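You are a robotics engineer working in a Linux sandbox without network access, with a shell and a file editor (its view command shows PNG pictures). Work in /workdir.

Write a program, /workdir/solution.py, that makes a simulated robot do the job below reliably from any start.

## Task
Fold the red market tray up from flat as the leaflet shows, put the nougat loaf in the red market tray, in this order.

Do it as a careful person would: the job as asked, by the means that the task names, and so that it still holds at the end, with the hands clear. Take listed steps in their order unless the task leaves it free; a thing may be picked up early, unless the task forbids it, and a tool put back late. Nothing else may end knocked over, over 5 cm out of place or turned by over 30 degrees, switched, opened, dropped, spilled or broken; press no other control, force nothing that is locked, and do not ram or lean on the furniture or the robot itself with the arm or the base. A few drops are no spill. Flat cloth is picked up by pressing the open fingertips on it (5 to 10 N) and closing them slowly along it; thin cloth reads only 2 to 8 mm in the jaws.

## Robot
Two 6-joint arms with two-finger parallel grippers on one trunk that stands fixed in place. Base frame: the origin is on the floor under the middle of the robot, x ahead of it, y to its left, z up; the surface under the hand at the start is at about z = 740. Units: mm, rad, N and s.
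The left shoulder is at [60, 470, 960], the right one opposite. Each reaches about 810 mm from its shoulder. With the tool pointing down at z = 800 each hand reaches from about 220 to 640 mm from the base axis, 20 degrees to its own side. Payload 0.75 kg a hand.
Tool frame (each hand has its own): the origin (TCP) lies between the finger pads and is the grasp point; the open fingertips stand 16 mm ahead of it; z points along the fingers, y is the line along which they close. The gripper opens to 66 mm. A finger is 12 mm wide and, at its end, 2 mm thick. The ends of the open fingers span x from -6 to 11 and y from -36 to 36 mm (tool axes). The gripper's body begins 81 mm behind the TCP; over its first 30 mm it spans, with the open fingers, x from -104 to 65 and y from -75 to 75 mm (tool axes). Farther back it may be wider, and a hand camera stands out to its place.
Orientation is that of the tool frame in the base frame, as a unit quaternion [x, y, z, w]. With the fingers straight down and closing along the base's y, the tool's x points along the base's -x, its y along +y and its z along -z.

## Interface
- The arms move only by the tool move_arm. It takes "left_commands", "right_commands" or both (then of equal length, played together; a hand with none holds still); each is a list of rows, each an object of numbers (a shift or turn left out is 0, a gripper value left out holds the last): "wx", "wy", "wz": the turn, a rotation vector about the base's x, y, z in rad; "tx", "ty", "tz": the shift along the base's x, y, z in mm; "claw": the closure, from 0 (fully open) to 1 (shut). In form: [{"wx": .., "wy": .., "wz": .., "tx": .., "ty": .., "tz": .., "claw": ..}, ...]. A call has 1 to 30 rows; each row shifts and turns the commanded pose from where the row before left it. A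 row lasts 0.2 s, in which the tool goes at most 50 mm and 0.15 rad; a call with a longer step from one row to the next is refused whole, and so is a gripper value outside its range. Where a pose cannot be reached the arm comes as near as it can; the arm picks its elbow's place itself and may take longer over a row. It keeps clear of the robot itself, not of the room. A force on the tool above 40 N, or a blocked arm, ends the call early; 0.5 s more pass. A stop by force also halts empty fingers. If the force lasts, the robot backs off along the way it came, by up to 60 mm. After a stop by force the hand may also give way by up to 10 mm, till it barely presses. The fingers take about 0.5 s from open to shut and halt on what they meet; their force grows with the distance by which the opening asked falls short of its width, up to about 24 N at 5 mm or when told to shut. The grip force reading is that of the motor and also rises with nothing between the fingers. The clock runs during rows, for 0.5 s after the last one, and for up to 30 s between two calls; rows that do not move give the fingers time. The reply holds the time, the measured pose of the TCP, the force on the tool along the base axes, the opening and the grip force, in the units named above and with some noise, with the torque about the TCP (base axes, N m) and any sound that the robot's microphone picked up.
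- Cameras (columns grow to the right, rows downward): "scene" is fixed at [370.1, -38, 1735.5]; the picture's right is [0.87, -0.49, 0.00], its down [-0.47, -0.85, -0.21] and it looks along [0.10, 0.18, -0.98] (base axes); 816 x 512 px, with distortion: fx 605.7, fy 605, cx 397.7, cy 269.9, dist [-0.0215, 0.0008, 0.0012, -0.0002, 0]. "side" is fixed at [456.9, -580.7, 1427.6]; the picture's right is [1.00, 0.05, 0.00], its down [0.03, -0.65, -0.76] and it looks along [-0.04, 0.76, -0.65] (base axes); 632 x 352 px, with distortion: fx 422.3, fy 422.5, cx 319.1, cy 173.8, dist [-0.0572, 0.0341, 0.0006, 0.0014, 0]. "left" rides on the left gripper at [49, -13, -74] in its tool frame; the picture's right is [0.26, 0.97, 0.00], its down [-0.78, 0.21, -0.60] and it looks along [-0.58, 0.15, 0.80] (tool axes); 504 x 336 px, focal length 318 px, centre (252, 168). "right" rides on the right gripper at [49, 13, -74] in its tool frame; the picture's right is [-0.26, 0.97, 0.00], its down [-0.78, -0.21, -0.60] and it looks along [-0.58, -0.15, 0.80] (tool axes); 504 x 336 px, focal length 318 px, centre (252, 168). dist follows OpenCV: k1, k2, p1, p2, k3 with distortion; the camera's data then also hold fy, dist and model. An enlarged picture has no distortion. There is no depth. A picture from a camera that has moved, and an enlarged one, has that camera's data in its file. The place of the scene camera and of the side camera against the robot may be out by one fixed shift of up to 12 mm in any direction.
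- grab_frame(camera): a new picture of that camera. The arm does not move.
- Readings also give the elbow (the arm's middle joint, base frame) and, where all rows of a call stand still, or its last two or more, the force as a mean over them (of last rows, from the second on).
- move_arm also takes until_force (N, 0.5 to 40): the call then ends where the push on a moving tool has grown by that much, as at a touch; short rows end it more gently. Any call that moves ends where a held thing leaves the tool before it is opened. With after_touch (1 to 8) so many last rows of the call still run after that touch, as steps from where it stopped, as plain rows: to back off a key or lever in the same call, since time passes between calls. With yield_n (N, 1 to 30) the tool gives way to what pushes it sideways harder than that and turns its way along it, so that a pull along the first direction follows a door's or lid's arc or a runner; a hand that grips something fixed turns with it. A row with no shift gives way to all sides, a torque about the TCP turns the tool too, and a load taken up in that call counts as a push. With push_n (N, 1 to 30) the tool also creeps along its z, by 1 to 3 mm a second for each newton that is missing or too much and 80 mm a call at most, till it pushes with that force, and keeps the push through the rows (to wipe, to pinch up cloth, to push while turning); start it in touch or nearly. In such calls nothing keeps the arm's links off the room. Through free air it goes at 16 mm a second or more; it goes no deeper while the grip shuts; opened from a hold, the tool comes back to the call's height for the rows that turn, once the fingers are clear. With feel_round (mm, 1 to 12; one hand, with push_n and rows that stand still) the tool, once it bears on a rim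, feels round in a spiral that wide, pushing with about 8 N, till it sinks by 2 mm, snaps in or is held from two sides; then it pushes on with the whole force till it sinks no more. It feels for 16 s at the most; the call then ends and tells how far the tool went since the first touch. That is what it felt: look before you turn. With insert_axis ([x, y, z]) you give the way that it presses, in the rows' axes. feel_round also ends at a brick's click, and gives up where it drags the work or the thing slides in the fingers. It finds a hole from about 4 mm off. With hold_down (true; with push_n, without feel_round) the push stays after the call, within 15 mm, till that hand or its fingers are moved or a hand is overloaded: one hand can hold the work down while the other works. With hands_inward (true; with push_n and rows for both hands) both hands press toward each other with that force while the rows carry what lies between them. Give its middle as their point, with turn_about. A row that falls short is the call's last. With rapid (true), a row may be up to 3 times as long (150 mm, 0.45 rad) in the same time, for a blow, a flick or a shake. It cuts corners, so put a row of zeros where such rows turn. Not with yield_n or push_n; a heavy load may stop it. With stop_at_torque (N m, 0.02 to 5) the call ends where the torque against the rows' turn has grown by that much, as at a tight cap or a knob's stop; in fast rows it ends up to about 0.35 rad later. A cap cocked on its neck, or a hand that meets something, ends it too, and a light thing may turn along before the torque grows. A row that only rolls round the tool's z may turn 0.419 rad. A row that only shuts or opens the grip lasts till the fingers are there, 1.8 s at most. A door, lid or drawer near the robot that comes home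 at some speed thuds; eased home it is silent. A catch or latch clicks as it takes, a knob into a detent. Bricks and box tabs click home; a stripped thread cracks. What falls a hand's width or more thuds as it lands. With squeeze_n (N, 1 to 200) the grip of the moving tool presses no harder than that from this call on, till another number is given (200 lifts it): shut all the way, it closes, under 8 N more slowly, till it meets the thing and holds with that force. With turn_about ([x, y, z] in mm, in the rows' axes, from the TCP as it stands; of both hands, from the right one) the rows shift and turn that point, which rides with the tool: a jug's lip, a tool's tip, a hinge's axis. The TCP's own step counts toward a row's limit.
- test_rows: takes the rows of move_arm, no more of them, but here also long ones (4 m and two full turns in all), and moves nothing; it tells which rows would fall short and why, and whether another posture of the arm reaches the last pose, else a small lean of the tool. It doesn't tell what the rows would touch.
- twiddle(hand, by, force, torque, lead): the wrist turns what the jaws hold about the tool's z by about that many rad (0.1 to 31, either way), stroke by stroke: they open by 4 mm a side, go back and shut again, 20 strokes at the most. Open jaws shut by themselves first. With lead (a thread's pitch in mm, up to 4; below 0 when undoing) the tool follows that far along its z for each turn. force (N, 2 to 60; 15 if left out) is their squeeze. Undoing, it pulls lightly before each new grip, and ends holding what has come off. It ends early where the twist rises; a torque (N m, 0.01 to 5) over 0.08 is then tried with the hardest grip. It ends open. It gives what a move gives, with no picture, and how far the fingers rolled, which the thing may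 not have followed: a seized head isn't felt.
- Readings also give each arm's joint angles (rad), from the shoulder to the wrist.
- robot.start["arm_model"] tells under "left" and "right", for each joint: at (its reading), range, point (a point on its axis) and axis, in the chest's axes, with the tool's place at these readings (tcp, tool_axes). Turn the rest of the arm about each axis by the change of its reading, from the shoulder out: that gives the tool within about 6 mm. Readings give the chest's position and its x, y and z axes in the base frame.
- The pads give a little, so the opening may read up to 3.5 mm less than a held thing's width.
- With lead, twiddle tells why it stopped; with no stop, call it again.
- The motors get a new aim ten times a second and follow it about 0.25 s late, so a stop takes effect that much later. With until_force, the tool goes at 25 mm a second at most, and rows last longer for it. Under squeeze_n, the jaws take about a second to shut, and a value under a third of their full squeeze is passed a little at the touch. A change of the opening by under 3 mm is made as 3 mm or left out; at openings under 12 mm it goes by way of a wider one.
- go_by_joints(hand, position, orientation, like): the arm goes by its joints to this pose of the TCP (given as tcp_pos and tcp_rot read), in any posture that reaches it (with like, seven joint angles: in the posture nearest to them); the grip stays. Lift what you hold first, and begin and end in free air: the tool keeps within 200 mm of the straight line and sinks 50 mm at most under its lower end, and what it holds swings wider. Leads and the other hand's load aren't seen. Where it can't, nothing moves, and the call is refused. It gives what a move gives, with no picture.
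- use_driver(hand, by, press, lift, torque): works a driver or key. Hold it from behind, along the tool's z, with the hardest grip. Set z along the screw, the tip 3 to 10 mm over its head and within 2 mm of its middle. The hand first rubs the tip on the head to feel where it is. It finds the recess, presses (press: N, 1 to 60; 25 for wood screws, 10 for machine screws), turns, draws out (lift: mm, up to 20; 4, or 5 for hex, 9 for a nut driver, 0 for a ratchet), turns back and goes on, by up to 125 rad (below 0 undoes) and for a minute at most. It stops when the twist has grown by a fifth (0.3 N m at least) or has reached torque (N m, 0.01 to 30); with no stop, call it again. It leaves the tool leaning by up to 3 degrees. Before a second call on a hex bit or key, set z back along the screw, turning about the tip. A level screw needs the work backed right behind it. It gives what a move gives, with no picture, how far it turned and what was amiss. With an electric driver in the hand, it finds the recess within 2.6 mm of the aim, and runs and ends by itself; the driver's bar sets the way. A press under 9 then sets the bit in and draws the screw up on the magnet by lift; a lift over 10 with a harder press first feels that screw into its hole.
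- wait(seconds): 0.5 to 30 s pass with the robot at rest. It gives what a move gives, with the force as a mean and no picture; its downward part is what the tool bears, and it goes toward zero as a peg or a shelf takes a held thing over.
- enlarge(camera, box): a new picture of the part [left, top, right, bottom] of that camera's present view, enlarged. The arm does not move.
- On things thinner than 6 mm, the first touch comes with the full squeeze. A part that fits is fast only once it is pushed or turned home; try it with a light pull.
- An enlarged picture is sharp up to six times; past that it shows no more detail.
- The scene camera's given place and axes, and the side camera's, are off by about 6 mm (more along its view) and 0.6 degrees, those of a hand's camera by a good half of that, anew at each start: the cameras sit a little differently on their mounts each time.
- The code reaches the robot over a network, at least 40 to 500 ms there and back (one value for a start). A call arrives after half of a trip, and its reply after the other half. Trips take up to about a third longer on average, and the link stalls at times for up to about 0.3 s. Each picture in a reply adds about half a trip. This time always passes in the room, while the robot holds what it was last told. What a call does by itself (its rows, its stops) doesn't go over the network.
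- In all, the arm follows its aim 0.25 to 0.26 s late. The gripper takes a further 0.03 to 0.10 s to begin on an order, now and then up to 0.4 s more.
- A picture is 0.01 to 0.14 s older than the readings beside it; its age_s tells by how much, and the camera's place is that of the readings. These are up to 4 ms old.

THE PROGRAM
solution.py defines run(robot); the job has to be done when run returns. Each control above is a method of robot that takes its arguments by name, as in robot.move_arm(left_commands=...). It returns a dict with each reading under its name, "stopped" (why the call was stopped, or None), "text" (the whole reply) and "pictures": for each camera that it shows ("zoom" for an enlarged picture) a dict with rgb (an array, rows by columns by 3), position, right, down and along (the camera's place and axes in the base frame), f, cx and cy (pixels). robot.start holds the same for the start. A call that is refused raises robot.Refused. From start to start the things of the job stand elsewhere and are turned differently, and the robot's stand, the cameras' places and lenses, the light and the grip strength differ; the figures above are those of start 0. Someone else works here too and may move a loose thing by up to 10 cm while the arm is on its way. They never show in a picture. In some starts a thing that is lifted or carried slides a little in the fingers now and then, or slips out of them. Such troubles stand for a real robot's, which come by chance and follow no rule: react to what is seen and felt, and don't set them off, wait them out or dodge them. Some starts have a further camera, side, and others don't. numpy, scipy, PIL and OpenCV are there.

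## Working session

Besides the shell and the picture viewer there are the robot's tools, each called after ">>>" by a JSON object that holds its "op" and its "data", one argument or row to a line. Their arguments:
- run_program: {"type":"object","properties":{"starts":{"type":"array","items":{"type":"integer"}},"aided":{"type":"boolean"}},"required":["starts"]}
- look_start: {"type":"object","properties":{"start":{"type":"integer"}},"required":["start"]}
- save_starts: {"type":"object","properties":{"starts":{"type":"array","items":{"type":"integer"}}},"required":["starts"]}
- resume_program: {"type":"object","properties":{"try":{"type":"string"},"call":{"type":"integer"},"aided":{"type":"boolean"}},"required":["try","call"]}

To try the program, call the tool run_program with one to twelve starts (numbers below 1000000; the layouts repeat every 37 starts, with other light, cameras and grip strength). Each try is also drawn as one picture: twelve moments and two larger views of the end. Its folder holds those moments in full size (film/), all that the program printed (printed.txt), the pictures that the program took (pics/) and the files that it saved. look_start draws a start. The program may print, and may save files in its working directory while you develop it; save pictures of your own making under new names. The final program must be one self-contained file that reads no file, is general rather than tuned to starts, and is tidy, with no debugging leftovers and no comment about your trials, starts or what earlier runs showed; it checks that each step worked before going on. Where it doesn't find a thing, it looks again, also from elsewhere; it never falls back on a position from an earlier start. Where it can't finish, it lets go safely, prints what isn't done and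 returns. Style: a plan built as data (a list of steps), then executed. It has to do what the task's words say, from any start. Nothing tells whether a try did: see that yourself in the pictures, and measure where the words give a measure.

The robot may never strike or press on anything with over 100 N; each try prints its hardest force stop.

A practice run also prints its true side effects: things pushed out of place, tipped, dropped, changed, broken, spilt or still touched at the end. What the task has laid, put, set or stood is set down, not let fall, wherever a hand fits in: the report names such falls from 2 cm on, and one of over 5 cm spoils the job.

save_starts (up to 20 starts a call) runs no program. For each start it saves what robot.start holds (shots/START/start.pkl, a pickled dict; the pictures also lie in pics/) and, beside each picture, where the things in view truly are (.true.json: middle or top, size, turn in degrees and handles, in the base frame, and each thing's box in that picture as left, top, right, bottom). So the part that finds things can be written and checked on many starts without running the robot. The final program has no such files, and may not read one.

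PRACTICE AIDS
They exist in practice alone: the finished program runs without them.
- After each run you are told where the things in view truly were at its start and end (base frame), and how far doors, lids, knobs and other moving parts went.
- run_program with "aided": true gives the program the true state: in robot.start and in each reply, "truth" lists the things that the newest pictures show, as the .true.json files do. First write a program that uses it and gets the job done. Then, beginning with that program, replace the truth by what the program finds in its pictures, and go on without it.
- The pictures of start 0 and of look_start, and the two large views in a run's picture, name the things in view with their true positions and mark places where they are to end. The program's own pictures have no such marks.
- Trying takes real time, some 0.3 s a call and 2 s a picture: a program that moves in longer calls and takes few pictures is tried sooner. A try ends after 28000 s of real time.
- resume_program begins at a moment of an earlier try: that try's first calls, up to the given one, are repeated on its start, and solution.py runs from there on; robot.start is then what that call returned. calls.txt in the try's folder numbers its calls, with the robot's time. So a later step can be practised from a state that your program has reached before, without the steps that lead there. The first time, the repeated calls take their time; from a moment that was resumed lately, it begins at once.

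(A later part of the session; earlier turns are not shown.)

```bash
cd /workdir && cat src/d_fold.py && cat dev/dbg.py dev/mk.py dev/L
```

```text
FLIPS = (DOWN, rot_z(180) @ DOWN)       # the two ways round that the jaws can stand


def sin(degrees):
    return np.sin(np.radians(degrees))


def cos(degrees):
    return np.cos(np.radians(degrees))


def easiest(arm, options):
    """Of options (choice, poses of the fingertips), the choice that strains the arm least."""
    rated = [(max(map(arm.strain, poses)), i, choice) for i, (choice, poses) in enumerate(options)]
    strain, _, choice = min(rated)
    return choice, strain


def on_panel(frame, angle, out, pitch, flip):
    """Fingertips so far out from a crease, with the jaws parallel to its panel folded to the angle."""
    return frame @ rot_x(90 - angle) @ shift(0, 0, out) @ rot_y(pitch) @ flip


def route_through(places):
    """Closely spaced places (x, y, yaw) on straight legs through the given ones."""
    route = [np.array(places[0], float)]
    for goal in places[1:]:
        change = goal - route[-1]
        route += list(np.linspace(route[-1], goal, int(max(np.linalg.norm(change[:2]) / 15, abs(change[2]) / 6)) + 2)[1:])
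    return route


Bite = namedtuple("Bite", "opening entry touch shut out")


def bite_of(frame, rest, angle, pitch, flip, least=8):
    """How to grip a flap that rests at one angle with jaws that stand at a steeper one.

    The lower finger goes in clear of the flap's edge, moves up to it and stays there while the
    jaws shut; the fingertips then hold the flap so far out from its crease."""
    gap, slope = HEIGHT * sin(angle - rest), np.tan(np.radians(angle - rest))
    lowest = 1 + 8 * sin(abs(pitch))

    def tips(lower_finger, opening):
        out = max((lowest - lower_finger * cos(angle)) / sin(angle), least + lowest)
        return frame @ rot_x(90 - angle) @ shift(0, lower_finger + opening / 2, out) @ rot_y(pitch) @ flip, out

    out = tips(-gap, 0)[1]
    depth = HEIGHT * cos(angle - rest) - out
    opening = depth * slope + 22
    return Bite(opening, tips(-gap - 10, opening)[0], tips(-gap - 1, opening)[0],
                tips(-gap - 1, depth * slope + 4)[0], HEIGHT - depth / cos(angle - rest) + 1)


class Folder(Job):
    def rise(self, arm, height=100):
        """Lift the fingertips straight up, clear of everything on the table."""
        tips = arm.tool @ shift(*TIP)
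        if tips[2, 3] < TABLE + height - 10:
            self.rig.move({arm: [Way(shift(0, 0, TABLE + height - tips[2, 3]) @ tips)]}, free=True)

    def approach(self, arm, pose, opening, back=60, squeeze=200):
        """Travel to a place behind the pose, along the fingers, and go in."""
        before = pose @ shift(0, 0, -back)
        self.rise(arm)
        self.rig.travel({arm: shift(0, 0, max(0, TABLE + 100 - before[2, 3])) @ before}, opening, squeeze_n=squeeze)
        self.rig.move({arm: [Way(before), Way(pose @ shift(0, 0, -back / 2))]}, free=True)
        self.rig.move({arm: [Way(pose)]}, step=12)

    def drag(self, arm, *goals):
        """Press the open fingertips on the tray's floor and slide it through the goals (x, y, yaw)."""
        route = route_through([self.tray.values[:3], *goals])
        places = [Tray(place).pose for place in route]

        def options():
            middle = route[len(route) // 2]
            for u in (0, 45, -45):
                x, y, _ = carry(Tray(middle).pose, vec(u, 0, 0)) - arm.points[1]
                heading = np.degrees(np.arctan2(y, x)) - middle[2]
                for lean in (0, -15, -28):
                    hold = shift(u, 0, 1 + 7 * sin(-lean)) @ rot_z(heading) @ rot_y(lean) @ DOWN
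                    yield hold, [place @ hold for place in places[::len(places) // 5 + 1] + places[-1:]]

        hold, strain = easiest(arm, options())
        self.note("drag", strain)
        self.approach(arm, places[0] @ hold, 56)
        steps = np.diff([carry(place @ hold, vec(0, 0, 0)) for place in places], axis=0)
        pulls = 2.5 * steps / (np.linalg.norm(steps, axis=1)[:, None] + 2)
        self.rig.move({arm: [Way(places[0] @ hold, downward(9))]
                       + [Way(place @ hold, downward(9) + pull) for place, pull in zip(places[1:], pulls)]}, rest=2)
        aim = places[-1] @ hold
        for _ in range(3):
            miss = difference(places[-1] @ hold, arm.tool @ shift(*TIP)) * (1, 1, 0, 0, 0, 1)
            if np.linalg.norm(miss[:2]) > 3 or abs(miss[5]) > 0.03:
                aim = displaced(aim, miss)
                self.rig.move({arm: [Way(aim, downward(9) + pulls[-1])]}, step=10, rest=1)
        self.let_up(arm)
        self.tray = Tray([*route[-1], *self.tray.values[3:]])

    def let_up(self, arm, opening=None):
        """Take the load off the fingertips where they are, then lift them."""
        tips = arm.tool @ shift(*TIP)
        arm.aim = arm.tool
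        self.rig.move({arm: [Way(tips), Way(shift(0, 0, 3) @ tips, opening=opening), Way(shift(0, 0, 12) @ tips),
                             Way(shift(0, 0, TABLE + 100 - tips[2, 3]) @ tips)]})

    def pinch_up(self, arm, crease, along, length, press=13, squeeze=7, tilt=45):
        """Start a flat flap: one fingertip holds the card beside the crease, the other lifts the flap's edge."""
        def tips(roll):
            return self.tray.crease(crease, along) @ shift(0, OPEN / 2 - length - 5, -1) @ rot_x(roll)

        flip, strain = easiest(arm, ((flip, [tips(0) @ flip, tips(-tilt) @ flip]) for flip in FLIPS))
        self.note("pinch", strain)
        frame = self.tray.crease(crease, along)
        self.approach(arm, shift(0, 0, 10) @ tips(3) @ flip, OPEN)
        self.rig.move({arm: [Way(tips(3) @ flip), Way(tips(3) @ flip, downward(press))]}, step=4)
        for roll in np.arange(2.3, -1, -0.35):
            self.rig.move({arm: [Way(tips(roll) @ flip, downward(press))]})
            if arm.moment @ frame[:3, 0] > -0.01 * press:
                break
        self.rig.move({arm: [Way(tips(roll) @ flip, downward(press), 44)]}, rest=5, squeeze_n=squeeze)
        self.note("pinched", roll, arm.opening)
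        inner = vec(0, flip[1, 1] * arm.opening / 2, TIP[2])
        pivot = tips(roll) @ shift(0, arm.opening / 2, 0)
        self.rig.move({arm: [Way(pivot @ rot_x(-angle) @ flip, downward(press))
                             for angle in np.arange(0, tilt + 1, 2.5)]}, point=inner)
        self.note("tilted", arm.opening)
        self.let_up(arm, OPEN)

    def seize(self, arm, bite):
        """Slip the lower finger under a flap that stands up a little and shut the jaws on it."""
        self.approach(arm, bite.entry, bite.opening)
        self.rig.move({arm: [Way(bite.touch), Way(bite.touch), Way(bite.shut), Way(bite.shut, opening=0)]}, rest=2)
        self.note("shut", arm.opening, carry(inverse(bite.shut), carry(arm.tool, TIP)))

    def release(self, arm, pose, opening=36):
        """Go to the pose, open the jaws there and draw the fingers off the card."""
        self.rig.move({arm: [Way(pose), Way(pose), Way(pose, opening=opening), Way(pose),
                             Way(pose @ shift(0, 0, -55))]})

    def lift_plans(self, tray, end, side, to=62):
        ear, wall = ("ear", end, side), ("wall", side)
        angle = np.clip(tray[ear] + 26, 50, 75)
        for flip in FLIPS:
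            for pitch in (5, 15, 25):
                pitch *= side * end
                bite = bite_of(tray.crease(ear, 70 * side), tray[ear], angle, pitch, flip)
                path = [on_panel(tray.folded({wall: lift}).crease(ear, 70 * side), angle - lift / 12, bite.out, pitch, flip)
                        for lift in np.linspace(0, to, 13)]
                yield (bite, path), [bite.entry, path[6], path[-1]]

    def lift_wall(self, arm, end, side):
        """Raise a flat long wall by one of its ears, which stands up a little."""
        (bite, path), strain = easiest(arm, self.lift_plans(self.tray, end, side))
        self.note("lift", strain)
        self.seize(arm, bite)
        self.rig.move({arm: [Way(pose) for pose in path]}, rest=12)
        self.note("lifted", arm.opening)
        self.release(arm, path[7])

    def bend_plans(self, tray, side, to):
        rest = tray["wall", side]
        angle = max(rest, np.clip(rest + 25, 55, 75))
        for flip in FLIPS:
            for along in (0, 55, -55):
                for pitch in (0, 25, -25):
                    frame = tray.crease(("wall", side), along)
                    bite = bite_of(frame, rest, angle, pitch, flip, 22 if rest > 45 else 8)
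                    path = [on_panel(frame, a, bite.out, pitch, flip) for a in (*np.linspace(angle, to, 12), 0.66 * to - 4)]
                    yield (bite, path), [bite.entry, path[6], path[-2]]

    def bend_wall(self, arm, side, to, dwell=0):
        """Take a long wall that stands up a little by its faces and bend it to the angle."""
        (bite, path), strain = easiest(arm, self.bend_plans(self.tray, side, to))
        self.note("bend", strain, bite.out)
        self.seize(arm, bite)
        self.rig.move({arm: [Way(pose) for pose in path[:-1]]}, rest=1)
        if dwell:
            self.rig.take(self.rig.robot.wait(seconds=dwell))
        err(self, arm, path[-2], "bent")
        self.release(arm, path[-1])

    def carry_plans(self, tray, places):
        for side in (1, -1):
            if tray["wall", side] > 75:
                for flip in FLIPS:
                    for pitch in (0, 20, -20):
                        grip = inverse(tray.pose) @ on_panel(tray.crease(("wall", side)), tray["wall", side], 18, pitch, flip)
                        path = [place @ grip for place in places]
                        yield path, path[::max(1, len(path) // 8)] + path[-1:]

    def slide(self, arm, *routes):
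        """Take the tray by a long wall and slide it along the easiest of the routes, lists of (x, y, yaw)."""
        def options():
            for goals in routes:
                route = route_through([self.tray.values[:3], *goals])
                for path, poses in self.carry_plans(self.tray, [Tray(place).pose for place in route]):
                    yield (path, route[-1]), poses

        (path, goal), strain = easiest(arm, options())
        self.note("slide", strain)
        self.approach(arm, path[0], 34)
        self.rig.move({arm: [Way(path[0], opening=0)]}, rest=2)
        self.rig.move({arm: [Way(shift(0, 0, 1) @ pose) for pose in path]})
        self.release(arm, path[-1])
        self.tray = Tray([*goal, *self.tray.values[3:]])

    def hold(self, arm, end):
        """Grip a long wall away from an end; gives the side and the fingertips' pose in the wall's frame."""
        def options():
            for side in (1, -1):
                wall = "wall", side
                for flip in FLIPS:
                    for pitch in (25, 35):
                        pose = on_panel(self.tray.crease(wall, -45 * end), self.tray[wall], 22, pitch * end * side, flip)
                        yield (side, pose), [pose]

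        (side, pose), strain = easiest(arm, options())
        self.note("hold", strain, side, pose[:3, 0])
        self.approach(arm, pose, 30)
        self.rig.move({arm: [Way(pose, opening=0)] * 3 + [Way(pose, downward(5))]})
        return side, pose

    def tuck_ear(self, arm, end, side, to=131):
        ear, wall = ("ear", end, side), ("wall", side)

        def options():
            for flip in FLIPS:
                path = [on_panel(self.tray.folded({wall: w}).crease(ear, 70 * side), a, 33, 90 * side * end, flip)
                        for w, a in [(self.tray[wall], self.tray[ear]),
                                     *((86, a) for a in np.linspace(self.tray[ear], to, 16)), (82, 82)]]
                yield path, path[::4]

        path, strain = easiest(arm, options())
        self.note("ear", strain)
        self.approach(arm, path[0], 34)
        self.rig.move({arm: [Way(path[0], opening=0)] * 3 + [Way(pose) for pose in path[1:-1]]})
        self.rig.take(self.rig.robot.wait(seconds=4))
        err(self, arm, path[-2], "tucked")
        self.release(arm, path[-1], 20)
import time,pickle
np.set_printoptions(precision=1, suppress=True, linewidth=200)
LOG=open('log.txt','w'); T0=time.time()
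def log(*a): print(*a,file=LOG,flush=True)
def truth(job): return {t['name'].replace('red market tray','').strip():t for t in job.rig.reply.get('truth',[])}
def true_tray(job):
    T=truth(job); t=T['']; y=job.tray.values[2]; y=y+wrap(t['yaw']-y,180); tr=Tray([*t['centre'][:2],y]+[0]*12); fl=1 if abs(wrap(y-t['yaw']))<90 else -1
    for n,x in T.items():
        if 'now' not in x: continue
        e=fl*(1 if 'right' in n else -1); s=fl*(-1 if 'front' in n else 1)
        k=('ear',e,s) if 'ear' in n else ('outer',e) if 'outer' in n else ('top',e) if 'top' in n else ('inner',e) if 'inner' in n else ('wall',s)
        tr[k]=x['now']
    return tr
def nm(k): return k[0][0]+''.join('+-'[i<0] for i in k[1:])
def st(tr): return '@%.0f,%.0f/%.0f '%tuple(tr.values[:3])+' '.join('%s=%.0f'%(nm(k),tr[k]) for k in CREASES if abs(tr[k])>1.5)
def ang(job):
    if '' not in truth(job): return ''
    snd=[l for l in job.rig.reply['text'].split('\n') if 'ound' in l or 'click' in l or 'heard' in l]; tl=truth(job)['']['tilt']
    return st(true_tray(job))+(' tilt%d'%tl if tl else '')+(' '+str(snd) if snd else '')+(' STOP '+job.rig.reply['stopped'][:60] if job.rig.reply.get('stopped') else '')
def show(job,arm,frame,tag='',point=TIP):
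    I=inverse(frame); T=I@arm.tool@shift(*point); e=difference(T,I@arm.aim@shift(*point))
    log(tag,arm.name[0],T[:3,3],'e',e[:3],np.degrees(e[3:]),'F',(I[:3,:3]@arm.force).round().astype(int),'M%.2f'%(I[:3,:3]@arm.moment)[0],'w',arm.opening,ang(job))
def err(job,arm,pose,tag=''):
    I=inverse(job.tray.pose); e=difference(I@arm.tool@shift(*TIP),I@pose); want=arm.posture(pose@shift(*-TIP))
    log(tag,arm.name[0],'e',e[:3],np.degrees(e[3:]),'F',(I[:3,:3]@arm.force).round().astype(int),'q',np.degrees(arm.angles+arm.zero).round().astype(int),'want',np.degrees(want).round().astype(int),'w',arm.opening,ang(job))
def side(job,rad=130,cam='side'):
    c=job.rig.robot.start['pictures'][cam]; x,y,z=carry(inverse(camera_pose(c)),job.tray.pose[:3,3]+[0,0,30]); H,W=c['rgb'].shape[:2]; hh=rad*c['f']/z; hw=hh*W/H
    u=np.clip(c['cx']+c['f']*x/z,hw,W-hw); v=np.clip(c['cy']+c['f']*y/z,hh,H-hh); job.rig.take(job.rig.robot.enlarge(camera=cam,box=[int(u-hw),int(v-hh),int(u+hw),int(v+hh)]))
def save(job,name):
    s=dict(arms={a.name:{k:getattr(a,k).tolist() for k in('zero','slack','mount','command','aim')} for a in job.rig.arms.values()},scene=job.rig.scene_error.tolist(),tray=job.tray.values.tolist(),calls=job.rig.robot.n,extra=getattr(job,'extra',None))
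    open(name+'.state','w').write(repr(s)); log('saved',name,'call',job.rig.robot.n,'real %.0f'%(time.time()-T0))
class Count:
    def __init__(s,r,n=0,start=None): s.r=r; s.n=n; s.start=start or r.start; s.Refused=r.Refused
    def __getattr__(s,k):
        def f(**kw):
            s.n+=1; r=getattr(s.r,k)(**kw)
            for l in r['text'].split('\n'):
                if l.strip() and not l.startswith(('time','left_','right_','chest','truth','left joints allow','right joints allow')) and k in('move_arm','wait'): log('   TEXT',s.n,l[:200])
            return r
        return f
class Dev(Folder):
    def note(s,tag,*a): log(tag,*[np.round(x,2) if not isinstance(x,str) else x for x in a],'|',ang(s))
    def look(s,*a,**k): s.tray=true_tray(s); log('look',st(s.tray))
def begin(robot):
    if STATE is None: return Dev(Count(robot))
    import base64,zlib
    s0=pickle.loads(zlib.decompress(base64.b64decode(START0)))
    for c in s0['pictures'].values(): c['rgb']=np.zeros(c['rgb'],'u1')
    job=Dev(Count(robot,STATE['calls'],s0))
    for a in job.rig.arms.values():
        for k,v in STATE['arms'][a.name].items(): setattr(a,k,np.array(v))
        if hasattr(a,'trim'): a.command=displaced(a.command,a.trim)
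    job.rig.scene_error=np.array(STATE['scene']); job.tray=Tray(STATE['tray']); job.rig.take(robot.start); job.extra=STATE['extra']; return job
import sys,glob,pickle,zlib,base64,re,os
os.chdir('/workdir'); src=''.join(open(f).read() for f in sorted(glob.glob('src/[a-y]_*.py')))+open('dev/dbg.py').read(); st='STATE=None\n'
if len(sys.argv)>2:
    d=sorted(glob.glob('runs/'+sys.argv[2]+'*/'+sys.argv[3]+'.state'))[-1]; k=int(re.search(r'start(\d+)',d).group(1)); s0=pickle.load(open(f'shots/{k}/start.pkl','rb'))
    for c in s0['pictures'].values(): c['rgb']=c['rgb'].shape
    s=open(d).read(); st='STATE='+s+'\nSTART0='+repr(base64.b64encode(zlib.compress(pickle.dumps(s0))))+'\n'; print(d,eval(s)['calls'])
open('solution.py','w').write(src+st+open('dev/'+sys.argv[1]+'.py').read())
#!/bin/bash
cd /workdir; for d in $(ls -d runs/*/ | tail -${1:-1}); do echo $d; cat $d/log.txt; done
```

```bash
cd /workdir && cat src/b_vision.py src/c_skills.py
```

```text
# ---------------------------------------------------------------- pictures

def camera_pose(picture):
    axes = np.transpose([picture["right"], picture["down"], picture["along"]])
    return shift(*picture["position"]) @ turn(Rotation.from_matrix(axes).as_rotvec())


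class View:
    """A picture without distortion, its camera, and what is card and what is table in it."""

    def __init__(self, picture, pose):
        self.pose = pose
        self.focal = picture["f"]
        self.centre = vec(picture["cx"], picture["cy"]) - 0.5
        self.rgb = picture["rgb"].astype(np.float32)
        red, green, blue = np.moveaxis(self.rgb, 2, 0)
        self.redness = red - (green + blue) / 2
        self.card = self.redness > 0.35 * red + 8
        self.light = green / np.percentile(green[~self.card], 80)

    def project(self, points, pose=None):
        local = carry(inverse(self.pose if pose is None else pose), points)
        return self.centre + self.focal * local[..., :2] / np.maximum(local[..., 2:], 1)

    def sample(self, image, pixels):
        return map_coordinates(image, [pixels[..., 1], pixels[..., 0]], order=1, cval=np.nan)


# ---------------------------------------------------------------- the tray

# The tray's frame lies on the table under the middle of the floor, x along the tray.
CARD = 2.0                          # thickness
HALF_LENGTH, HALF_WIDTH = 90.5, 52.0
HEIGHT = 47.0
EAR_CREASE, TOP_CREASE, INNER_CREASE, FLAP_END = 88.5, 137.5, 142.0, 188.1

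Panel = namedtuple("Panel", "parent crease outward corners")


def blank_panels():
    """The panels of the flat blank. Ends are numbered by the sign of x, sides by that of y."""
    def mirrored(half):
        return [(x, y) for x, y in half] + [(x, -y) for x, y in reversed(half)]

    panels = {"floor": Panel(None, None, None, np.array(mirrored([(-90.5, 52), (90.5, 52)])))}
    for side in (1, -1):
        corners = np.array([(-88.7, 52), (88.7, 52), (88.7, 99.1), (-88.7, 99.1)]) * (1, side)
        panels["wall", side] = Panel("floor", vec(0, side * HALF_WIDTH, 1), vec(0, side, 0), corners)
        for end in (1, -1):
            corners = np.array([(88.5, 54), (133.4, 54), (136.4, 57), (136.4, 81.5), (111, 96), (88.5, 97.5)])
            panels["ear", end, side] = Panel(("wall", side), vec(end * EAR_CREASE, 0, 1), vec(end, 0, 0),
                                             corners * (end, side))
    for end in (1, -1):
        parent = "floor"
        for name, half in (("outer", [(HALF_LENGTH, 53), (138.5, 53)]),
                           ("top", [(TOP_CREASE, 50), (INNER_CREASE, 49.8)]),
                           ("inner", [(INNER_CREASE, 49.8), (FLAP_END, 46.8)])):
            panels[name, end] = Panel(parent, vec(end * half[0][0], 0, 1), vec(end, 0, 0),
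                                      np.array(mirrored(half)) * (end, 1))
            parent = name, end
    return panels


def rim_samples(corners, spacing=4.0):
    """Points along the edges of a panel, on its two faces, and the direction of the edge."""
    points, directions = [], []
    for a, b in zip(corners, np.roll(corners, -1, axis=0)):
        length = np.linalg.norm(b - a)
        for t in np.arange(3, length - 2, spacing) / length:
            x, y = a + (b - a) * t
            if not (abs(x) > FLAP_END - 0.1 and 15 < abs(y) < 40):      # the tabs stand out here
                points.append([(x, y, 0.1), (x, y, CARD - 0.1)])
                directions.append((*(b - a) / length, 0))
    return np.array(points), np.array(directions)


PANELS = blank_panels()
CREASES = [name for name in PANELS if name != "floor"]
RIMS = {name: rim_samples(panel.corners) for name, panel in PANELS.items()}


class Tray:
    """Where the tray is and how far each crease is folded: x, y, yaw and the crease angles."""

    def __init__(self, values):
        self.values = np.array(values, float)

    def __getitem__(self, crease):
        return self.values[3 + CREASES.index(crease)]

    def __setitem__(self, crease, angle):
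        self.values[3 + CREASES.index(crease)] = angle

    @property
    def pose(self):
        x, y, yaw = self.values[:3]
        return shift(x, y, TABLE) @ rot_z(yaw)

    def placed(self):
        """For each panel, the pose that takes its points from the flat blank to the base frame."""
        poses = {"floor": self.pose}
        for name, angle in zip(CREASES, self.values[3:]):
            parent, crease, outward, _ = PANELS[name]
            fold = turn(vec(outward[1], -outward[0], 0) * np.radians(angle))
            poses[name] = poses[parent] @ shift(*crease) @ fold @ shift(*-crease)
        return poses

    def folded(self, angles):
        """The tray with some of its creases at other angles."""
        return Tray([*self.values[:3], *(angles.get(name, self[name]) for name in CREASES)])

    def crease(self, name, along=0.0):
        """A frame on a crease, so far along the tray's x or y: its y points to the parent panel."""
        parent, point, outward, _ = PANELS[name]
        point = point + along * np.abs(outward[[1, 0, 2]])
        return self.placed()[parent] @ shift(*point) @ rot_z(np.degrees(np.arctan2(outward[0], -outward[1])))

    def rim(self):
        poses = self.placed()
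        return (np.concatenate([carry(poses[name], RIMS[name][0]) for name in PANELS]),
                np.concatenate([RIMS[name][1] @ poses[name][:3, :3].T for name in PANELS]))

    def silhouette(self, project, shape):
        mask = np.zeros(shape, np.uint8)
        for name, pose in self.placed().items():
            corners = [(x, y, z) for x, y in PANELS[name].corners for z in (0, CARD)]
            pixels = np.clip(project(carry(pose, corners)), -4000, 4000)
            cv2.fillConvexPoly(mask, cv2.convexHull(np.int32(pixels * 8)), 1, shift=3)
        return mask


def match_outline(view, pose, tray, reach):
    """Pair points on the tray's outline with the card's edge, looked for within reach pixels."""
    points, directions = tray.rim()
    pixels = view.project(points, pose)
    along = view.project(points[:, 0] + directions, pose) - pixels[:, 0]
    normals = along[:, ::-1] * (1, -1) / (np.linalg.norm(along, axis=1)[:, None] + 1e-9)
    mask = tray.silhouette(lambda p: view.project(p, pose), view.card.shape).astype(np.float32)
    middle, half = pixels.mean(axis=1), np.abs(np.sum((pixels[:, 1] - pixels[:, 0]) * normals, axis=1)) / 2
    ahead, behind = (view.sample(mask, middle + normals * sign * (half + 3)[:, None]) for sign in (1, -1))
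    normals *= np.where(ahead < 0.1, 1, -1)[:, None]
    index = np.flatnonzero((ahead < 0.1) & (behind > 0.9) | (behind < 0.1) & (ahead > 0.9))
    normals = normals[index]
    face = np.argmax(np.sum(pixels[index] * normals[:, None], axis=2), axis=1)
    pixels = pixels[index, face]

    steps = np.arange(-reach - 4, reach + 7)
    lines = pixels[:, None] + normals[:, None] * steps[:, None]
    redness, light = view.sample(view.redness, lines), view.sample(view.light, lines)
    card = view.sample(view.card.astype(np.float32), lines)
    i = np.arange(3, len(steps) - 6)
    level = (redness[:, i - 3] + redness[:, i + 4]) / 2
    edge = ((redness[:, i] >= level) & (redness[:, i + 1] < level) & (card[:, i - 3] > 0.9)
            & (redness[:, i + 4] < 0.35 * redness[:, i - 3]) & (light[:, i + 5] > 0.55))
    offsets = np.where(edge, steps[i] + (redness[:, i] - level) / (redness[:, i] - redness[:, i + 1] + 1e-6), 1e3)
    offsets = offsets[np.arange(len(index)), np.abs(offsets).argmin(axis=1)]
    found = np.abs(offsets) <= reach
    return index[found], face[found], normals[found], (pixels + normals * offsets[:, None])[found]


Fit = namedtuple("Fit", "tray camera covariance count")


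def fit_outline(views, tray, doubt, camera_doubt=(0, 0), reaches=(20, 12, 8, 5, 3, 3)):
    """Fit the tray's values, and a step of the camera, to the card's edges in the views.

    The doubts are the standard deviations of the first guess; 0 keeps a value as it is."""
    doubt = np.r_[doubt, np.repeat(camera_doubt, 3)]
    free = np.flatnonzero(doubt)

    def unpack(x):
        change = np.zeros(len(doubt))
        change[free] = x * doubt[free]
        return Tray(tray.values + change[:-6]), change[-6:]

    def misses(x):
        model, step = unpack(x)
        points = model.rim()[0]
        return np.concatenate([np.sum((view.project(points[index, face], displaced(view.pose, step)) - edge) * normals, 1)
                               for view, (index, face, normals, edge) in zip(views, pairs)])

    x = np.zeros(len(free))
    for reach in reaches:
        model, step = unpack(x)
        pairs = [match_outline(view, displaced(view.pose, step), model, reach) for view in views]
        scale, miss = max(0.5, reach / 6), misses(x)
        jacobian = np.transpose([(misses(x + 1e-3 * unit) - miss) / 1e-3 for unit in np.eye(len(x))])
        for _ in range(4):
            weight = 0.25 / (scale ** 2 + miss ** 2)
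            information = jacobian.T @ (jacobian * weight[:, None]) + np.eye(len(x))
            change = -np.linalg.solve(information, jacobian.T @ (weight * miss) + x)
            x, miss = x + change, miss + jacobian @ change
    covariance = np.zeros((len(doubt), len(doubt)))
    covariance[np.ix_(free, free)] = np.linalg.inv(information) * np.outer(doubt[free], doubt[free])
    return Fit(*unpack(x), covariance, int(np.sum(np.abs(miss) < 1)))


def search_tray(view, tray, yaws, cell=4.0):
    """The place and yaw at which the tray, folded as it is, covers the red in the view best."""
    xs, ys = np.arange(50, 850, cell), np.arange(-500, 650, cell)
    grid = np.stack([*np.meshgrid(xs, ys, indexing="ij"), np.full((len(xs), len(ys)), TABLE)], axis=2)
    evidence = np.where(view.card, 1, -1.0 * (view.light > 0.55)).astype(np.float32)
    evidence = np.nan_to_num(view.sample(evidence, view.project(grid)))
    eye, half = view.pose[:3, 3], int(210 / cell)

    def shadow(points):
        """Where points appear on the table, in cells from the corner of the template."""
        on_table = eye + (points - eye) * (TABLE - eye[2]) / (points[:, 2:] - eye[2])
        return (on_table[:, :2] - tray.values[:2])[:, ::-1] / cell + half

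    best = []
    for yaw in yaws:
        template = Tray([*tray.values[:2], yaw, *tray.values[3:]]).silhouette(shadow, (2 * half + 1,) * 2)
        score = cv2.filter2D(evidence, -1, template / np.float32(template.sum()), borderType=cv2.BORDER_CONSTANT)
        i, j = np.unravel_index(score.argmax(), score.shape)
        best.append((score[i, j], xs[i], ys[j], yaw))
    score, *place = max(best)
    return Tray([*place, *tray.values[3:]]), score


def doubts(place=0.0, yaw=0.0, creases=0.0, **_):
    return np.r_[place, place, yaw, np.broadcast_to(creases, len(CREASES))]


# ---------------------------------------------------------------- calibration

Sight = namedtuple("Sight", "arm angles camera weight")


def sight_of(arm, view, blank):
    """The pose of a hand's camera against the flat blank, or None where too little of it shows."""
    fit = fit_outline([view], blank, doubts(), (15, 0.07), (60, 45, 30, 20, 12, 8, 5, 3, 3))
    if fit.count < 50:
        return None
    floor = np.diag(vec(0.2, 0.2, 0.2, 0.001, 0.001, 0.001) ** 2)
    weight = np.linalg.cholesky(np.linalg.inv(fit.covariance[-6:, -6:] / 4 + floor)).T
    return Sight(arm, arm.angles, inverse(blank.pose) @ displaced(view.pose, fit.camera), weight @ np.kron(np.eye(2), blank.pose[:3, :3]))


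def calibrate(arms, mounts, groups):
    """Fit joint zeros, camera mounts and the blank's place to groups of (blank, sights of it)."""
    doubt = np.r_[np.tile(np.r_[np.radians(vec(1, 1, 1, 2, 2, 2)), 5, 5, 5, [0.007] * 3], len(arms)),
                  np.tile([15, 15, 2], len(groups))]

    def unpack(x):
        x = x * doubt
        hands = {arm: (x[12 * i:12 * i + 6], displaced(mounts[arm], x[12 * i + 6:12 * i + 12]))
                 for i, arm in enumerate(arms)}
        return hands, [blank.values[:3] + change for (blank, _), change in zip(groups, x[12 * len(arms):].reshape(-1, 3))]

    def misses(x):
        hands, places = unpack(x)
        found = [x]
        for (_, sights), place in zip(groups, places):
            to_blank = inverse(Tray(place).pose)
            for arm, angles, camera, weight in sights:
                zero, mount = hands[arm]
                found.append(weight @ difference(to_blank @ arm.forward(angles + zero)[0] @ mount, camera))
        return np.concatenate(found)

    result = least_squares(misses, np.zeros(len(doubt)), loss="soft_l1", f_scale=2.5, max_nfev=15)
    hands, places = unpack(result.x)
    for arm in arms:
        arm.zero, arm.mount = hands[arm]
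        arm.aim = arm.tool
    return places, np.sqrt(np.mean(result.fun[len(doubt):] ** 2))


# ---------------------------------------------------------------- the job

PARK = {1: shift(300, 430, 960) @ DOWN, -1: shift(300, -430, 960) @ DOWN}
COMFORT = 560.0         # the farthest that a wrist goes from its shoulder


def downward(newtons):
    return vec(0, 0, -newtons)


class Job:
    def __init__(self, robot):
        self.rig = Rig(robot)
        self.left, self.right = self.rig.left, self.rig.right
        self.mounts = {arm: arm.mount for arm in self.rig.arms.values()}
        self.sights = []
        self.tray = Tray([400, 100] + [0] * (1 + len(CREASES)))

    def park(self, *arms):
        self.rig.move({arm: [Way(PARK[arm.side], opening=OPEN)] for arm in arms}, point=(0, 0, 0), step=40, free=True)

    def find_blank(self):
        view = self.rig.scene_view()
        self.tray, score = search_tray(view, self.tray, np.arange(0, 180, 4))
        self.tray = fit_outline([view], self.tray, doubts(10, 4), reaches=(8, 5, 3, 3)).tray

    def viewpoints(self, arm):
        """Varied poses of the tool from which the hand's camera sees the blank."""
        centre = self.tray.pose[:3, 3]
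        towards = centre - arm.points[1]
        bearing = np.degrees(np.arctan2(towards[1], towards[0]))
        for yaw, roll, pitch in ((0, 0, 0), (65, -10, 15), (35, 25, -5), (0, 0, 28), (-35, -25, -5), (-70, 15, 15)):
            for share in (1, 0.8, 0.6, 0.4):
                tool = rot_z(bearing + arm.side * yaw * share) @ rot_x(arm.side * roll) @ rot_y(pitch * share - 25 * (1 - share)) @ DOWN
                camera = tool @ arm.mount
                tool[:3, 3] = centre - carry(camera, vec(0, -0.1, 1) * 290)
                if arm.stretch(tool) < COMFORT and tool[2, 3] > TABLE + 80 and tool[0, 3] > 220:
                    yield tool
                    break

    def calibrate(self):
        sights = []
        for arm in (self.left, self.right):
            for tool in self.viewpoints(arm):
                self.rig.move({arm: [Way(tool)]}, point=(0, 0, 0), step=40, free=True)
                sights.append(sight_of(arm, self.rig.hand_view(arm), self.tray))
            self.park(arm)
        self.sights.append((self.tray, [sight for sight in sights if sight]))
        places, misfit = calibrate([self.left, self.right], self.mounts, self.sights)
        self.tray = Tray([*places[-1], *self.tray.values[3:]])
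        self.park(self.left, self.right)
        view = self.rig.scene_view(self.tray.pose[:3, 3], 230)
        self.rig.scene_error += fit_outline([view], self.tray, doubts(), (10, 0.01), (60, 40, 20, 12, 8, 5, 3)).camera
        return misfit
```

```bash
cd /workdir && for f in e20 e21 e22 e23 e24 e26 flap; do echo "## $f"; cat dev/$f.py; done; cat dev/base.py; cat shots/1/pics/*scene.true.json | head -c 5000
```

```text
## e20
def wall(job,end,s):
    arm=job.left
    job.pinch_up(arm,('ear',end,s),68*s,48); job.look()
    job.lift_wall(arm,end,s); job.look()
    for i in range(3):
        job.bend_wall(arm,s,131,5); job.look(); r=job.tray['wall',s]
        if r>75: break
def run(robot):
    job=begin(robot); rig,arm=job.rig,job.left; job.look()
    job.bend_wall(arm,-1,131,5); job.look()
    y=job.tray.values[2]
    job.slide(arm,*[[vec(345,200,y),vec(345,200,g)] for g in (270,-90)]); job.look()
    wall(job,-1,1)
    job.slide(arm,[vec(360,120,270+360*round((job.tray.values[2]-270)/360))]); job.look()
    job.rise(arm); job.park(arm); side(job,200); job.rig.scene_view(job.tray.pose[:3,3],200); save(job,'walls')
## e21
def run(robot):
    job=begin(robot); rig,arm=job.rig,job.left; job.look()
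    job.bend_wall(arm,-1,131,5); job.look()
    job.rise(arm)
    sd,pose=job.hold(job.right,-1); job.look(); job.extra=[sd,pose.tolist()]
    for s in(1,-1): job.tuck_ear(arm,-1,s); job.look(); err(job,job.right,pose)
    job.rise(arm); side(job,150); job.rig.scene_view(job.tray.pose[:3,3],200); save(job,'ears')
## e22
def lift_flap(job,arm,holder,grip,end):
    rig=job.rig; inner=('inner',end); tray=job.tray.folded({('outer',end):0,('top',end):0,inner:0})
    def options():
        for flip in FLIPS:
            bite=bite_of(tray.crease(inner),20,50,0,flip)
            path=[on_panel(tray.folded({('outer',end):a,('top',end):d/2}).crease(inner),d/2,bite.out,0,flip) for a,d in zip(np.linspace(5,94,12),np.linspace(45,20,12))]
            yield (bite,path),[bite.entry,path[6],path[-1]]
    (bite,path),strain=easiest(arm,options()); job.note('flap',strain,bite.out,bite.opening)
    rig.move({holder:[Way(grip),Way(shift(0,0,22)@grip)]},step=10); err(job,holder,shift(0,0,22)@grip,'lifted')
    job.approach(arm,bite.entry,bite.opening); err(job,arm,bite.entry,'entry'); side(job,170)
    rig.move({holder:[Way(shift(0,0,11)@grip),Way(grip),Way(grip,downward(5))],arm:[Way(bite.entry),Way(bite.touch),Way(bite.touch),Way(bite.touch),Way(bite.shut),Way(bite.shut,opening=0)]},rest=2); err(job,arm,bite.shut,'shut')
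    for k in (4,8,12):
        rig.move({arm:[Way(p) for p in path[k-4:k]]}); err(job,arm,path[k-1],'up'); 
    rig.take(rig.robot.wait(seconds=3)); err(job,holder,grip,'holder')
    job.release(arm,path[7],30); job.look()
def run(robot):
    job=begin(robot); rig,arm=job.rig,job.left; job.look(); R=job.right
    for i in range(2): job.park(arm); log(difference(arm.tool,arm.aim))
    grip=R.tool@shift(*TIP)
    lift_flap(job,arm,R,grip,-1); job.extra=[-1,grip.tolist()]
    job.rise(arm,130); side(job,150); job.rig.scene_view(job.tray.pose[:3,3],200); save(job,'flap')
## e23
def roll(job,arm,end):
    rig=job.rig; tray=job.tray; F=tray.pose@rot_z(90-90*end)
    def tips(a,d,lean,w=None,s=28,off=0):
        Q=carry(inverse(F)@tray.folded({('outer',end):a,('top',end):d/2,('inner',end):d/2}).placed()['inner',end],vec(end*(142+s),0,-off))
        if w is None: w=(92.5-Q[0])/cos(lean)
        return F@shift(*Q)@rot_y(lean)@shift(w/2,0,0)@rot_z(90),w
    steps=[(51,20,35,46,28,12),(70,25,35,46),(88,35,33,46),(90,55,30,46),(90,75,28,46),(90,95,25),(90,115,20),(90,135,12),(90,155,5),(90,170,0),(90,178,0)]
    def options():
        for flip in FLIPS:
            ways=[Way(p@flip,None,w) for p,w in(tips(*s) for s in steps)]
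            yield ways,[w.pose for w in ways]
    ways,strain=easiest(arm,options()); job.note('roll',strain)
    job.approach(arm,ways[0].pose,46)
    for way,miss in rig.follow(arm,ways[1:]):
        err(job,arm,way.pose,'w%.0f'%way.opening)
    p=ways[-1].pose
    for i in range(2): rig.move({arm:[Way(p,opening=0)]},rest=3); err(job,arm,p,'squeezed')
    job.extra.append(p.tolist()); side(job,100); rig.hand_view(arm); save(job,'squeezed')
def run(robot):
    job=begin(robot); rig,arm=job.rig,job.left; job.look(); R=job.right
    grip=np.array(job.extra[1]); fr=job.tray.crease(('wall',-1)); g2=fr@rot_x(-10)@inverse(fr)@grip
    rig.move({R:[Way(g2,downward(5))]}); job.look(); job.extra[1]=g2.tolist()
    roll(job,arm,-1)
    p=np.array(job.extra[2]); F=job.tray.pose@rot_z(180)
    for a in (4,8,12):
        q=displaced(p,np.r_[0,0,0,-F[:3,1]*np.radians(a)]); rig.move({arm:[Way(q,downward(a))]},rest=2); err(job,arm,q,'tilt')
    job.release(arm,p,20); job.look()
## e24
def run(robot):
    job=begin(robot); rig,arm=job.rig,job.left; job.look(); R=job.right
    p=arm.tool@shift(*TIP)
    g=R.tool@shift(*TIP); fr=job.tray.crease(('wall',-1)); rig.move({R:[Way(fr@rot_x(-5)@inverse(fr)@g,downward(3))]},rest=2); job.look()
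    g=R.tool@shift(*TIP); job.release(R,g,24); job.look()
    wall=('wall',1); fr=job.tray.crease(wall,70)
    def options():
        for flip in FLIPS:
            for pitch in (30,40,48):
                ps=[on_panel(fr,a,28,-pitch,flip) for a in (job.tray[wall],94)]
                yield ps,ps
    ps,strain=easiest(R,options()); log('far',strain)
    job.approach(R,ps[0],26); rig.move({R:[Way(ps[0],opening=0)]*3+[Way(ps[1])]},rest=3); err(job,R,ps[1],'upright')
    save(job,'far')
    for sq in (16,10,5):
      p=arm.tool@shift(*TIP); rig.move({arm:[Way(p,downward(3),0)]},rest=4,squeeze_n=sq)
      for dz,f in ((1,sq*1.4),(4,min(24,sq*2))):
        q=shift(0,0,-dz)@p; ok=rig.move({arm:[Way(q,downward(f))]},rest=2); err(job,arm,p,'down%d'%dz)
    side(job,100)
    job.release(arm,arm.tool@shift(*TIP),20); job.look()
## e26
def roll(job,arm,end):
    rig=job.rig; tray=job.tray; F=tray.pose@rot_z(90-90*end)
    def jaws(I,lean,w=None):
        if w is None: w=(92.5-I[0])/cos(lean)
        return F@shift(*I)@rot_y(lean)@shift(w/2,0,0)@rot_z(90),w
    def tips(a,d,lean,w=None,s=26,off=0):
        return jaws(carry(inverse(F)@tray.folded({('outer',end):a,('top',end):d*0.35,('inner',end):d*0.65}).placed()['inner',end],vec(end*(142+s),0,-off)),lean,w)
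    def flat(lean,s): return jaws(vec(85.3-s*sin(lean),0,49.2-s*cos(lean)),lean)
    A=[tips(51,20,35,40,26,12),tips(70,25,35,40),tips(88,35,38,40),tips(90,55,42,42,24),tips(90,78,46,42,20),tips(90,100,50,None,15),tips(90,115,55,None,11)]
    B=[flat(55,11),flat(55,11),flat(45,12),flat(35,14),flat(25,17),flat(15,21),flat(7,25),flat(0,29)]
    flip,strain=easiest(arm,((f,[p@f for p,w in A+B]) for f in FLIPS)); job.note('roll',strain)
    job.approach(arm,A[0][0]@flip,40)
    for way,miss in rig.follow(arm,[Way(p@flip,None,w) for p,w in A[1:]],tries=0): err(job,arm,way.pose,'w%.0f'%way.opening)
    for k,(p,w) in enumerate(B):
        for i in range(2):
            ok=rig.move({arm:[Way(p@flip,downward(8 if k==0 else 15 if k<3 else 10),w if k<3 else 0)]},rest=8 if k==1 else 1,step=10,squeeze_n=12); err(job,arm,p@flip,'B%d'%k)
            if ok: break
        if k==1: side(job,100)
    side(job,100)
def run(robot):
    job=begin(robot); rig,arm=job.rig,job.left; job.look(); R=job.right
    grip=np.array(job.extra[1]); fr=job.tray.crease(('wall',-1)); g2=fr@rot_x(-12)@inverse(fr)@grip
    rig.move({R:[Way(g2,downward(5))]}); job.look(); job.extra[1]=g2.tolist()
    roll(job,arm,-1); save(job,'squeezed')
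    job.release(arm,arm.tool@shift(*TIP),20); job.look(); job.release(R,g2,20); job.look(); job.rig.scene_view(job.tray.pose[:3,3],200); save(job,'end1')
## flap
def lift_flap(job,arm,holder,grip,end):
    rig=job.rig; inner=('inner',end); tray=job.tray.folded({('outer',end):0,('top',end):0,inner:0})
    def options():
        for flip in FLIPS:
            bite=bite_of(tray.crease(inner),20,50,0,flip)
            path=[on_panel(tray.folded({('outer',end):a,('top',end):d/2}).crease(inner),d/2,bite.out,0,flip) for a,d in zip(np.linspace(5,94,12),np.linspace(45,20,12))]
            yield (bite,path),[bite.entry,path[6],path[-1]]
    (bite,path),strain=easiest(arm,options()); job.note('flap',strain,bite.out,bite.opening)
    rig.move({holder:[Way(grip),Way(shift(0,0,30)@grip)]},step=10); err(job,holder,shift(0,0,30)@grip,'lifted')
    job.approach(arm,bite.entry,bite.opening); err(job,arm,bite.entry,'entry')
    rig.move({holder:[Way(shift(0,0,15)@grip),Way(grip),Way(grip,downward(5))],arm:[Way(bite.entry),Way(bite.touch),Way(bite.touch),Way(bite.touch),Way(bite.shut),Way(bite.shut,opening=0)]},rest=2); err(job,arm,bite.shut,'shut')
    for k in (4,8,12):
        rig.move({arm:[Way(p) for p in path[k-4:k]]}); err(job,arm,path[k-1],'up'); 
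    rig.take(rig.robot.wait(seconds=3)); err(job,holder,grip,'holder')
    job.release(arm,path[7],30); job.look()
def roll(job,arm,end):
    rig=job.rig; tray=job.tray; F=tray.pose@rot_z(90-90*end)
    def tips(a,d,lean,w=None,s=28,off=0):
        Q=carry(inverse(F)@tray.folded({('outer',end):a,('top',end):d/2,('inner',end):d/2}).placed()['inner',end],vec(end*(142+s),0,-off))
        if w is None: w=(92.5-Q[0])/cos(lean)
        return F@shift(*Q)@rot_y(lean)@shift(w/2,0,0)@rot_z(90),w
    steps=[(51,20,35,46,28,12),(70,25,35,46),(88,35,33,46),(90,55,30,46),(90,75,28,46),(90,95,25),(90,115,20),(90,135,12),(90,155,5),(90,170,0),(90,178,0)]
    def options():
        for flip in FLIPS:
            ways=[Way(p@flip,None,w) for p,w in(tips(*s) for s in steps)]
            yield ways,[w.pose for w in ways]
    ways,strain=easiest(arm,options()); job.note('roll',strain)
    job.approach(arm,ways[0].pose,46)
    for way,miss in rig.follow(arm,ways[1:]):
        err(job,arm,way.pose,'w%.0f'%way.opening)
    p=ways[-1].pose
    for i in range(2): rig.move({arm:[Way(p,opening=0)]},rest=3); err(job,arm,p,'squeezed')
    job.extra=job.extra[:2]+[p.tolist()]
import glob,pickle,os
os.chdir('/workdir')
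exec(''.join(open(f).read() for f in sorted(glob.glob('src/[a-y]_*.py'))))
np.set_printoptions(precision=2, suppress=True, linewidth=200)
def start(k): return pickle.load(open(f'shots/{k}/start.pkl','rb'))
{"time_s": 0.0, "things": [{"name": "red market tray", "centre": [423.0, 8.0, 741.0], "size": [181.0, 104.0, 2.0], "yaw": 100.0, "tilt": 0, "foot_top_z": [740.0, 742.0], "box": [269, 177, 386, 270]}, {"name": "nougat loaf", "centre": [489.0, -341.0, 757.0], "size": [144.0, 54.0, 34.0], "yaw": -178.0, "tilt": 0, "foot_top_z": [740.0, 774.0], "box": [478, 262, 547, 349]}, {"name": "red market tray inside", "top": [419.0, 7.0, 742.0], "size": [142.0, 78.0], "yaw": 100.0}, {"name": "red market tray right back ear", "centre": [331.0, 104.0, 741.0], "handles": [[331.0, 122.0, 741.0]], "moves": "turns", "axis": [0.98, 0.18, 0.0], "pivot": [332.0, 82.0, 741.0], "now": 0.0, "shut_open": [90.0, 0.0], "box": [239, 218, 270, 249]}, {"name": "red market tray right outer wall", "centre": [403.0, 121.0, 741.0], "moves": "turns", "axis": [0.98, 0.18, 0.0], "pivot": [407.0, 97.0, 741.0], "now": 0.0, "shut_open": [90.0, 0.0], "box": [246, 166, 296, 226]}, {"name": "red market tray right wall top", "centre": [398.0, 146.0, 741.0], "moves": "turns", "axis": [0.98, 0.18, 0.0], "pivot": [399.0, 144.0, 741.0], "now": -0.0, "shut_open": [90.0, 0.0], "box": [245, 167, 273, 214]}, {"name": "red market tray right inner wall", "centre": [394.0, 171.0, 741.0], "handles": [[391.0, 186.0, 741.0]], "moves": "turns", "axis": [0.98, 0.18, 0.0], "pivot": [398.0, 148.0, 741.0], "now": -0.0, "shut_open": [90.0, 0.0], "box": [229, 158, 271, 213]}, {"name": "red market tray back wall", "centre": [348.0, -5.0, 741.0], "moves": "turns", "axis": [-0.18, 0.98, 0.0], "pivot": [372.0, -1.0, 741.0], "now": -0.0, "shut_open":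 [90.0, 0.0], "box": [258, 227, 359, 292]}, {"name": "red market tray right front ear", "centre": [476.0, 130.0, 741.0], "handles": [[469.0, 147.0, 741.0]], "moves": "turns", "axis": [0.98, 0.18, 0.0], "pivot": [482.0, 109.0, 741.0], "now": 0.0, "shut_open": [90.0, 0.0], "box": [276, 152, 309, 177]}, {"name": "red market tray front wall", "centre": [497.0, 21.0, 741.0], "moves": "turns", "axis": [0.18, -0.98, 0.0], "pivot": [474.0, 17.0, 741.0], "now": -0.0, "shut_open": [90.0, 0.0], "box": [298, 156, 396, 218]}, {"name": "red market tray left back ear", "centre": [370.0, -114.0, 741.0], "handles": [[377.0, -131.0, 741.0]], "moves": "turns", "axis": [-0.98, -0.18, 0.0], "pivot": [364.0, -92.0, 741.0], "now": 0.0, "shut_open": [90.0, 0.0], "box": [347, 270, 380, 297]}, {"name": "red market tray left inner wall", "centre": [452.0, -155.0, 741.0], "handles": [[455.0, -170.0, 741.0]], "moves": "turns", "axis": [-0.98, -0.18, 0.0], "pivot": [448.0, -132.0, 741.0], "now": -0.0, "shut_open": [90.0, 0.0], "box": [396, 232, 432, 269]}, {"name": "red market tray left wall top", "centre": [448.0, -130.0, 741.0], "moves": "turns", "axis": [-0.98, -0.18, 0.0], "pivot": [447.0, -128.0, 741.0], "now": -0.0, "shut_open": [90.0, 0.0], "box": [388, 231, 411, 271]}, {"name": "red market tray left outer wall", "centre": [443.0, -105.0, 741.0], "moves": "turns", "axis": [-0.98, -0.18, 0.0], "pivot": [439.0, -81.0, 741.0], "now": 0.0, "shut_open": [90.0, 0.0], "box": [360, 219, 409, 272]}, {"name": "red market tray left front ear", "centre": [515.0, -88.0, 741.0], "handles": [[514.0, -106.0, 741.0]], "moves": "turns", "axis": [-0.98, -0.18, 0.0], "pivot": [513.0, -65.0, 741.0], "now": -0.0, "shut_open": [90.0, 0.0], "box": [385, 197, 415, 228]}, {"name": "leaflet", "centre": [714.0, 13.0, 873.0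], "size": [420.0, 193.0, 265.0], "yaw": -74.0, "tilt": 0, "foot_top_z": [740.0, 1005.0], "box": [296, -4, 582, 183]}]}
```

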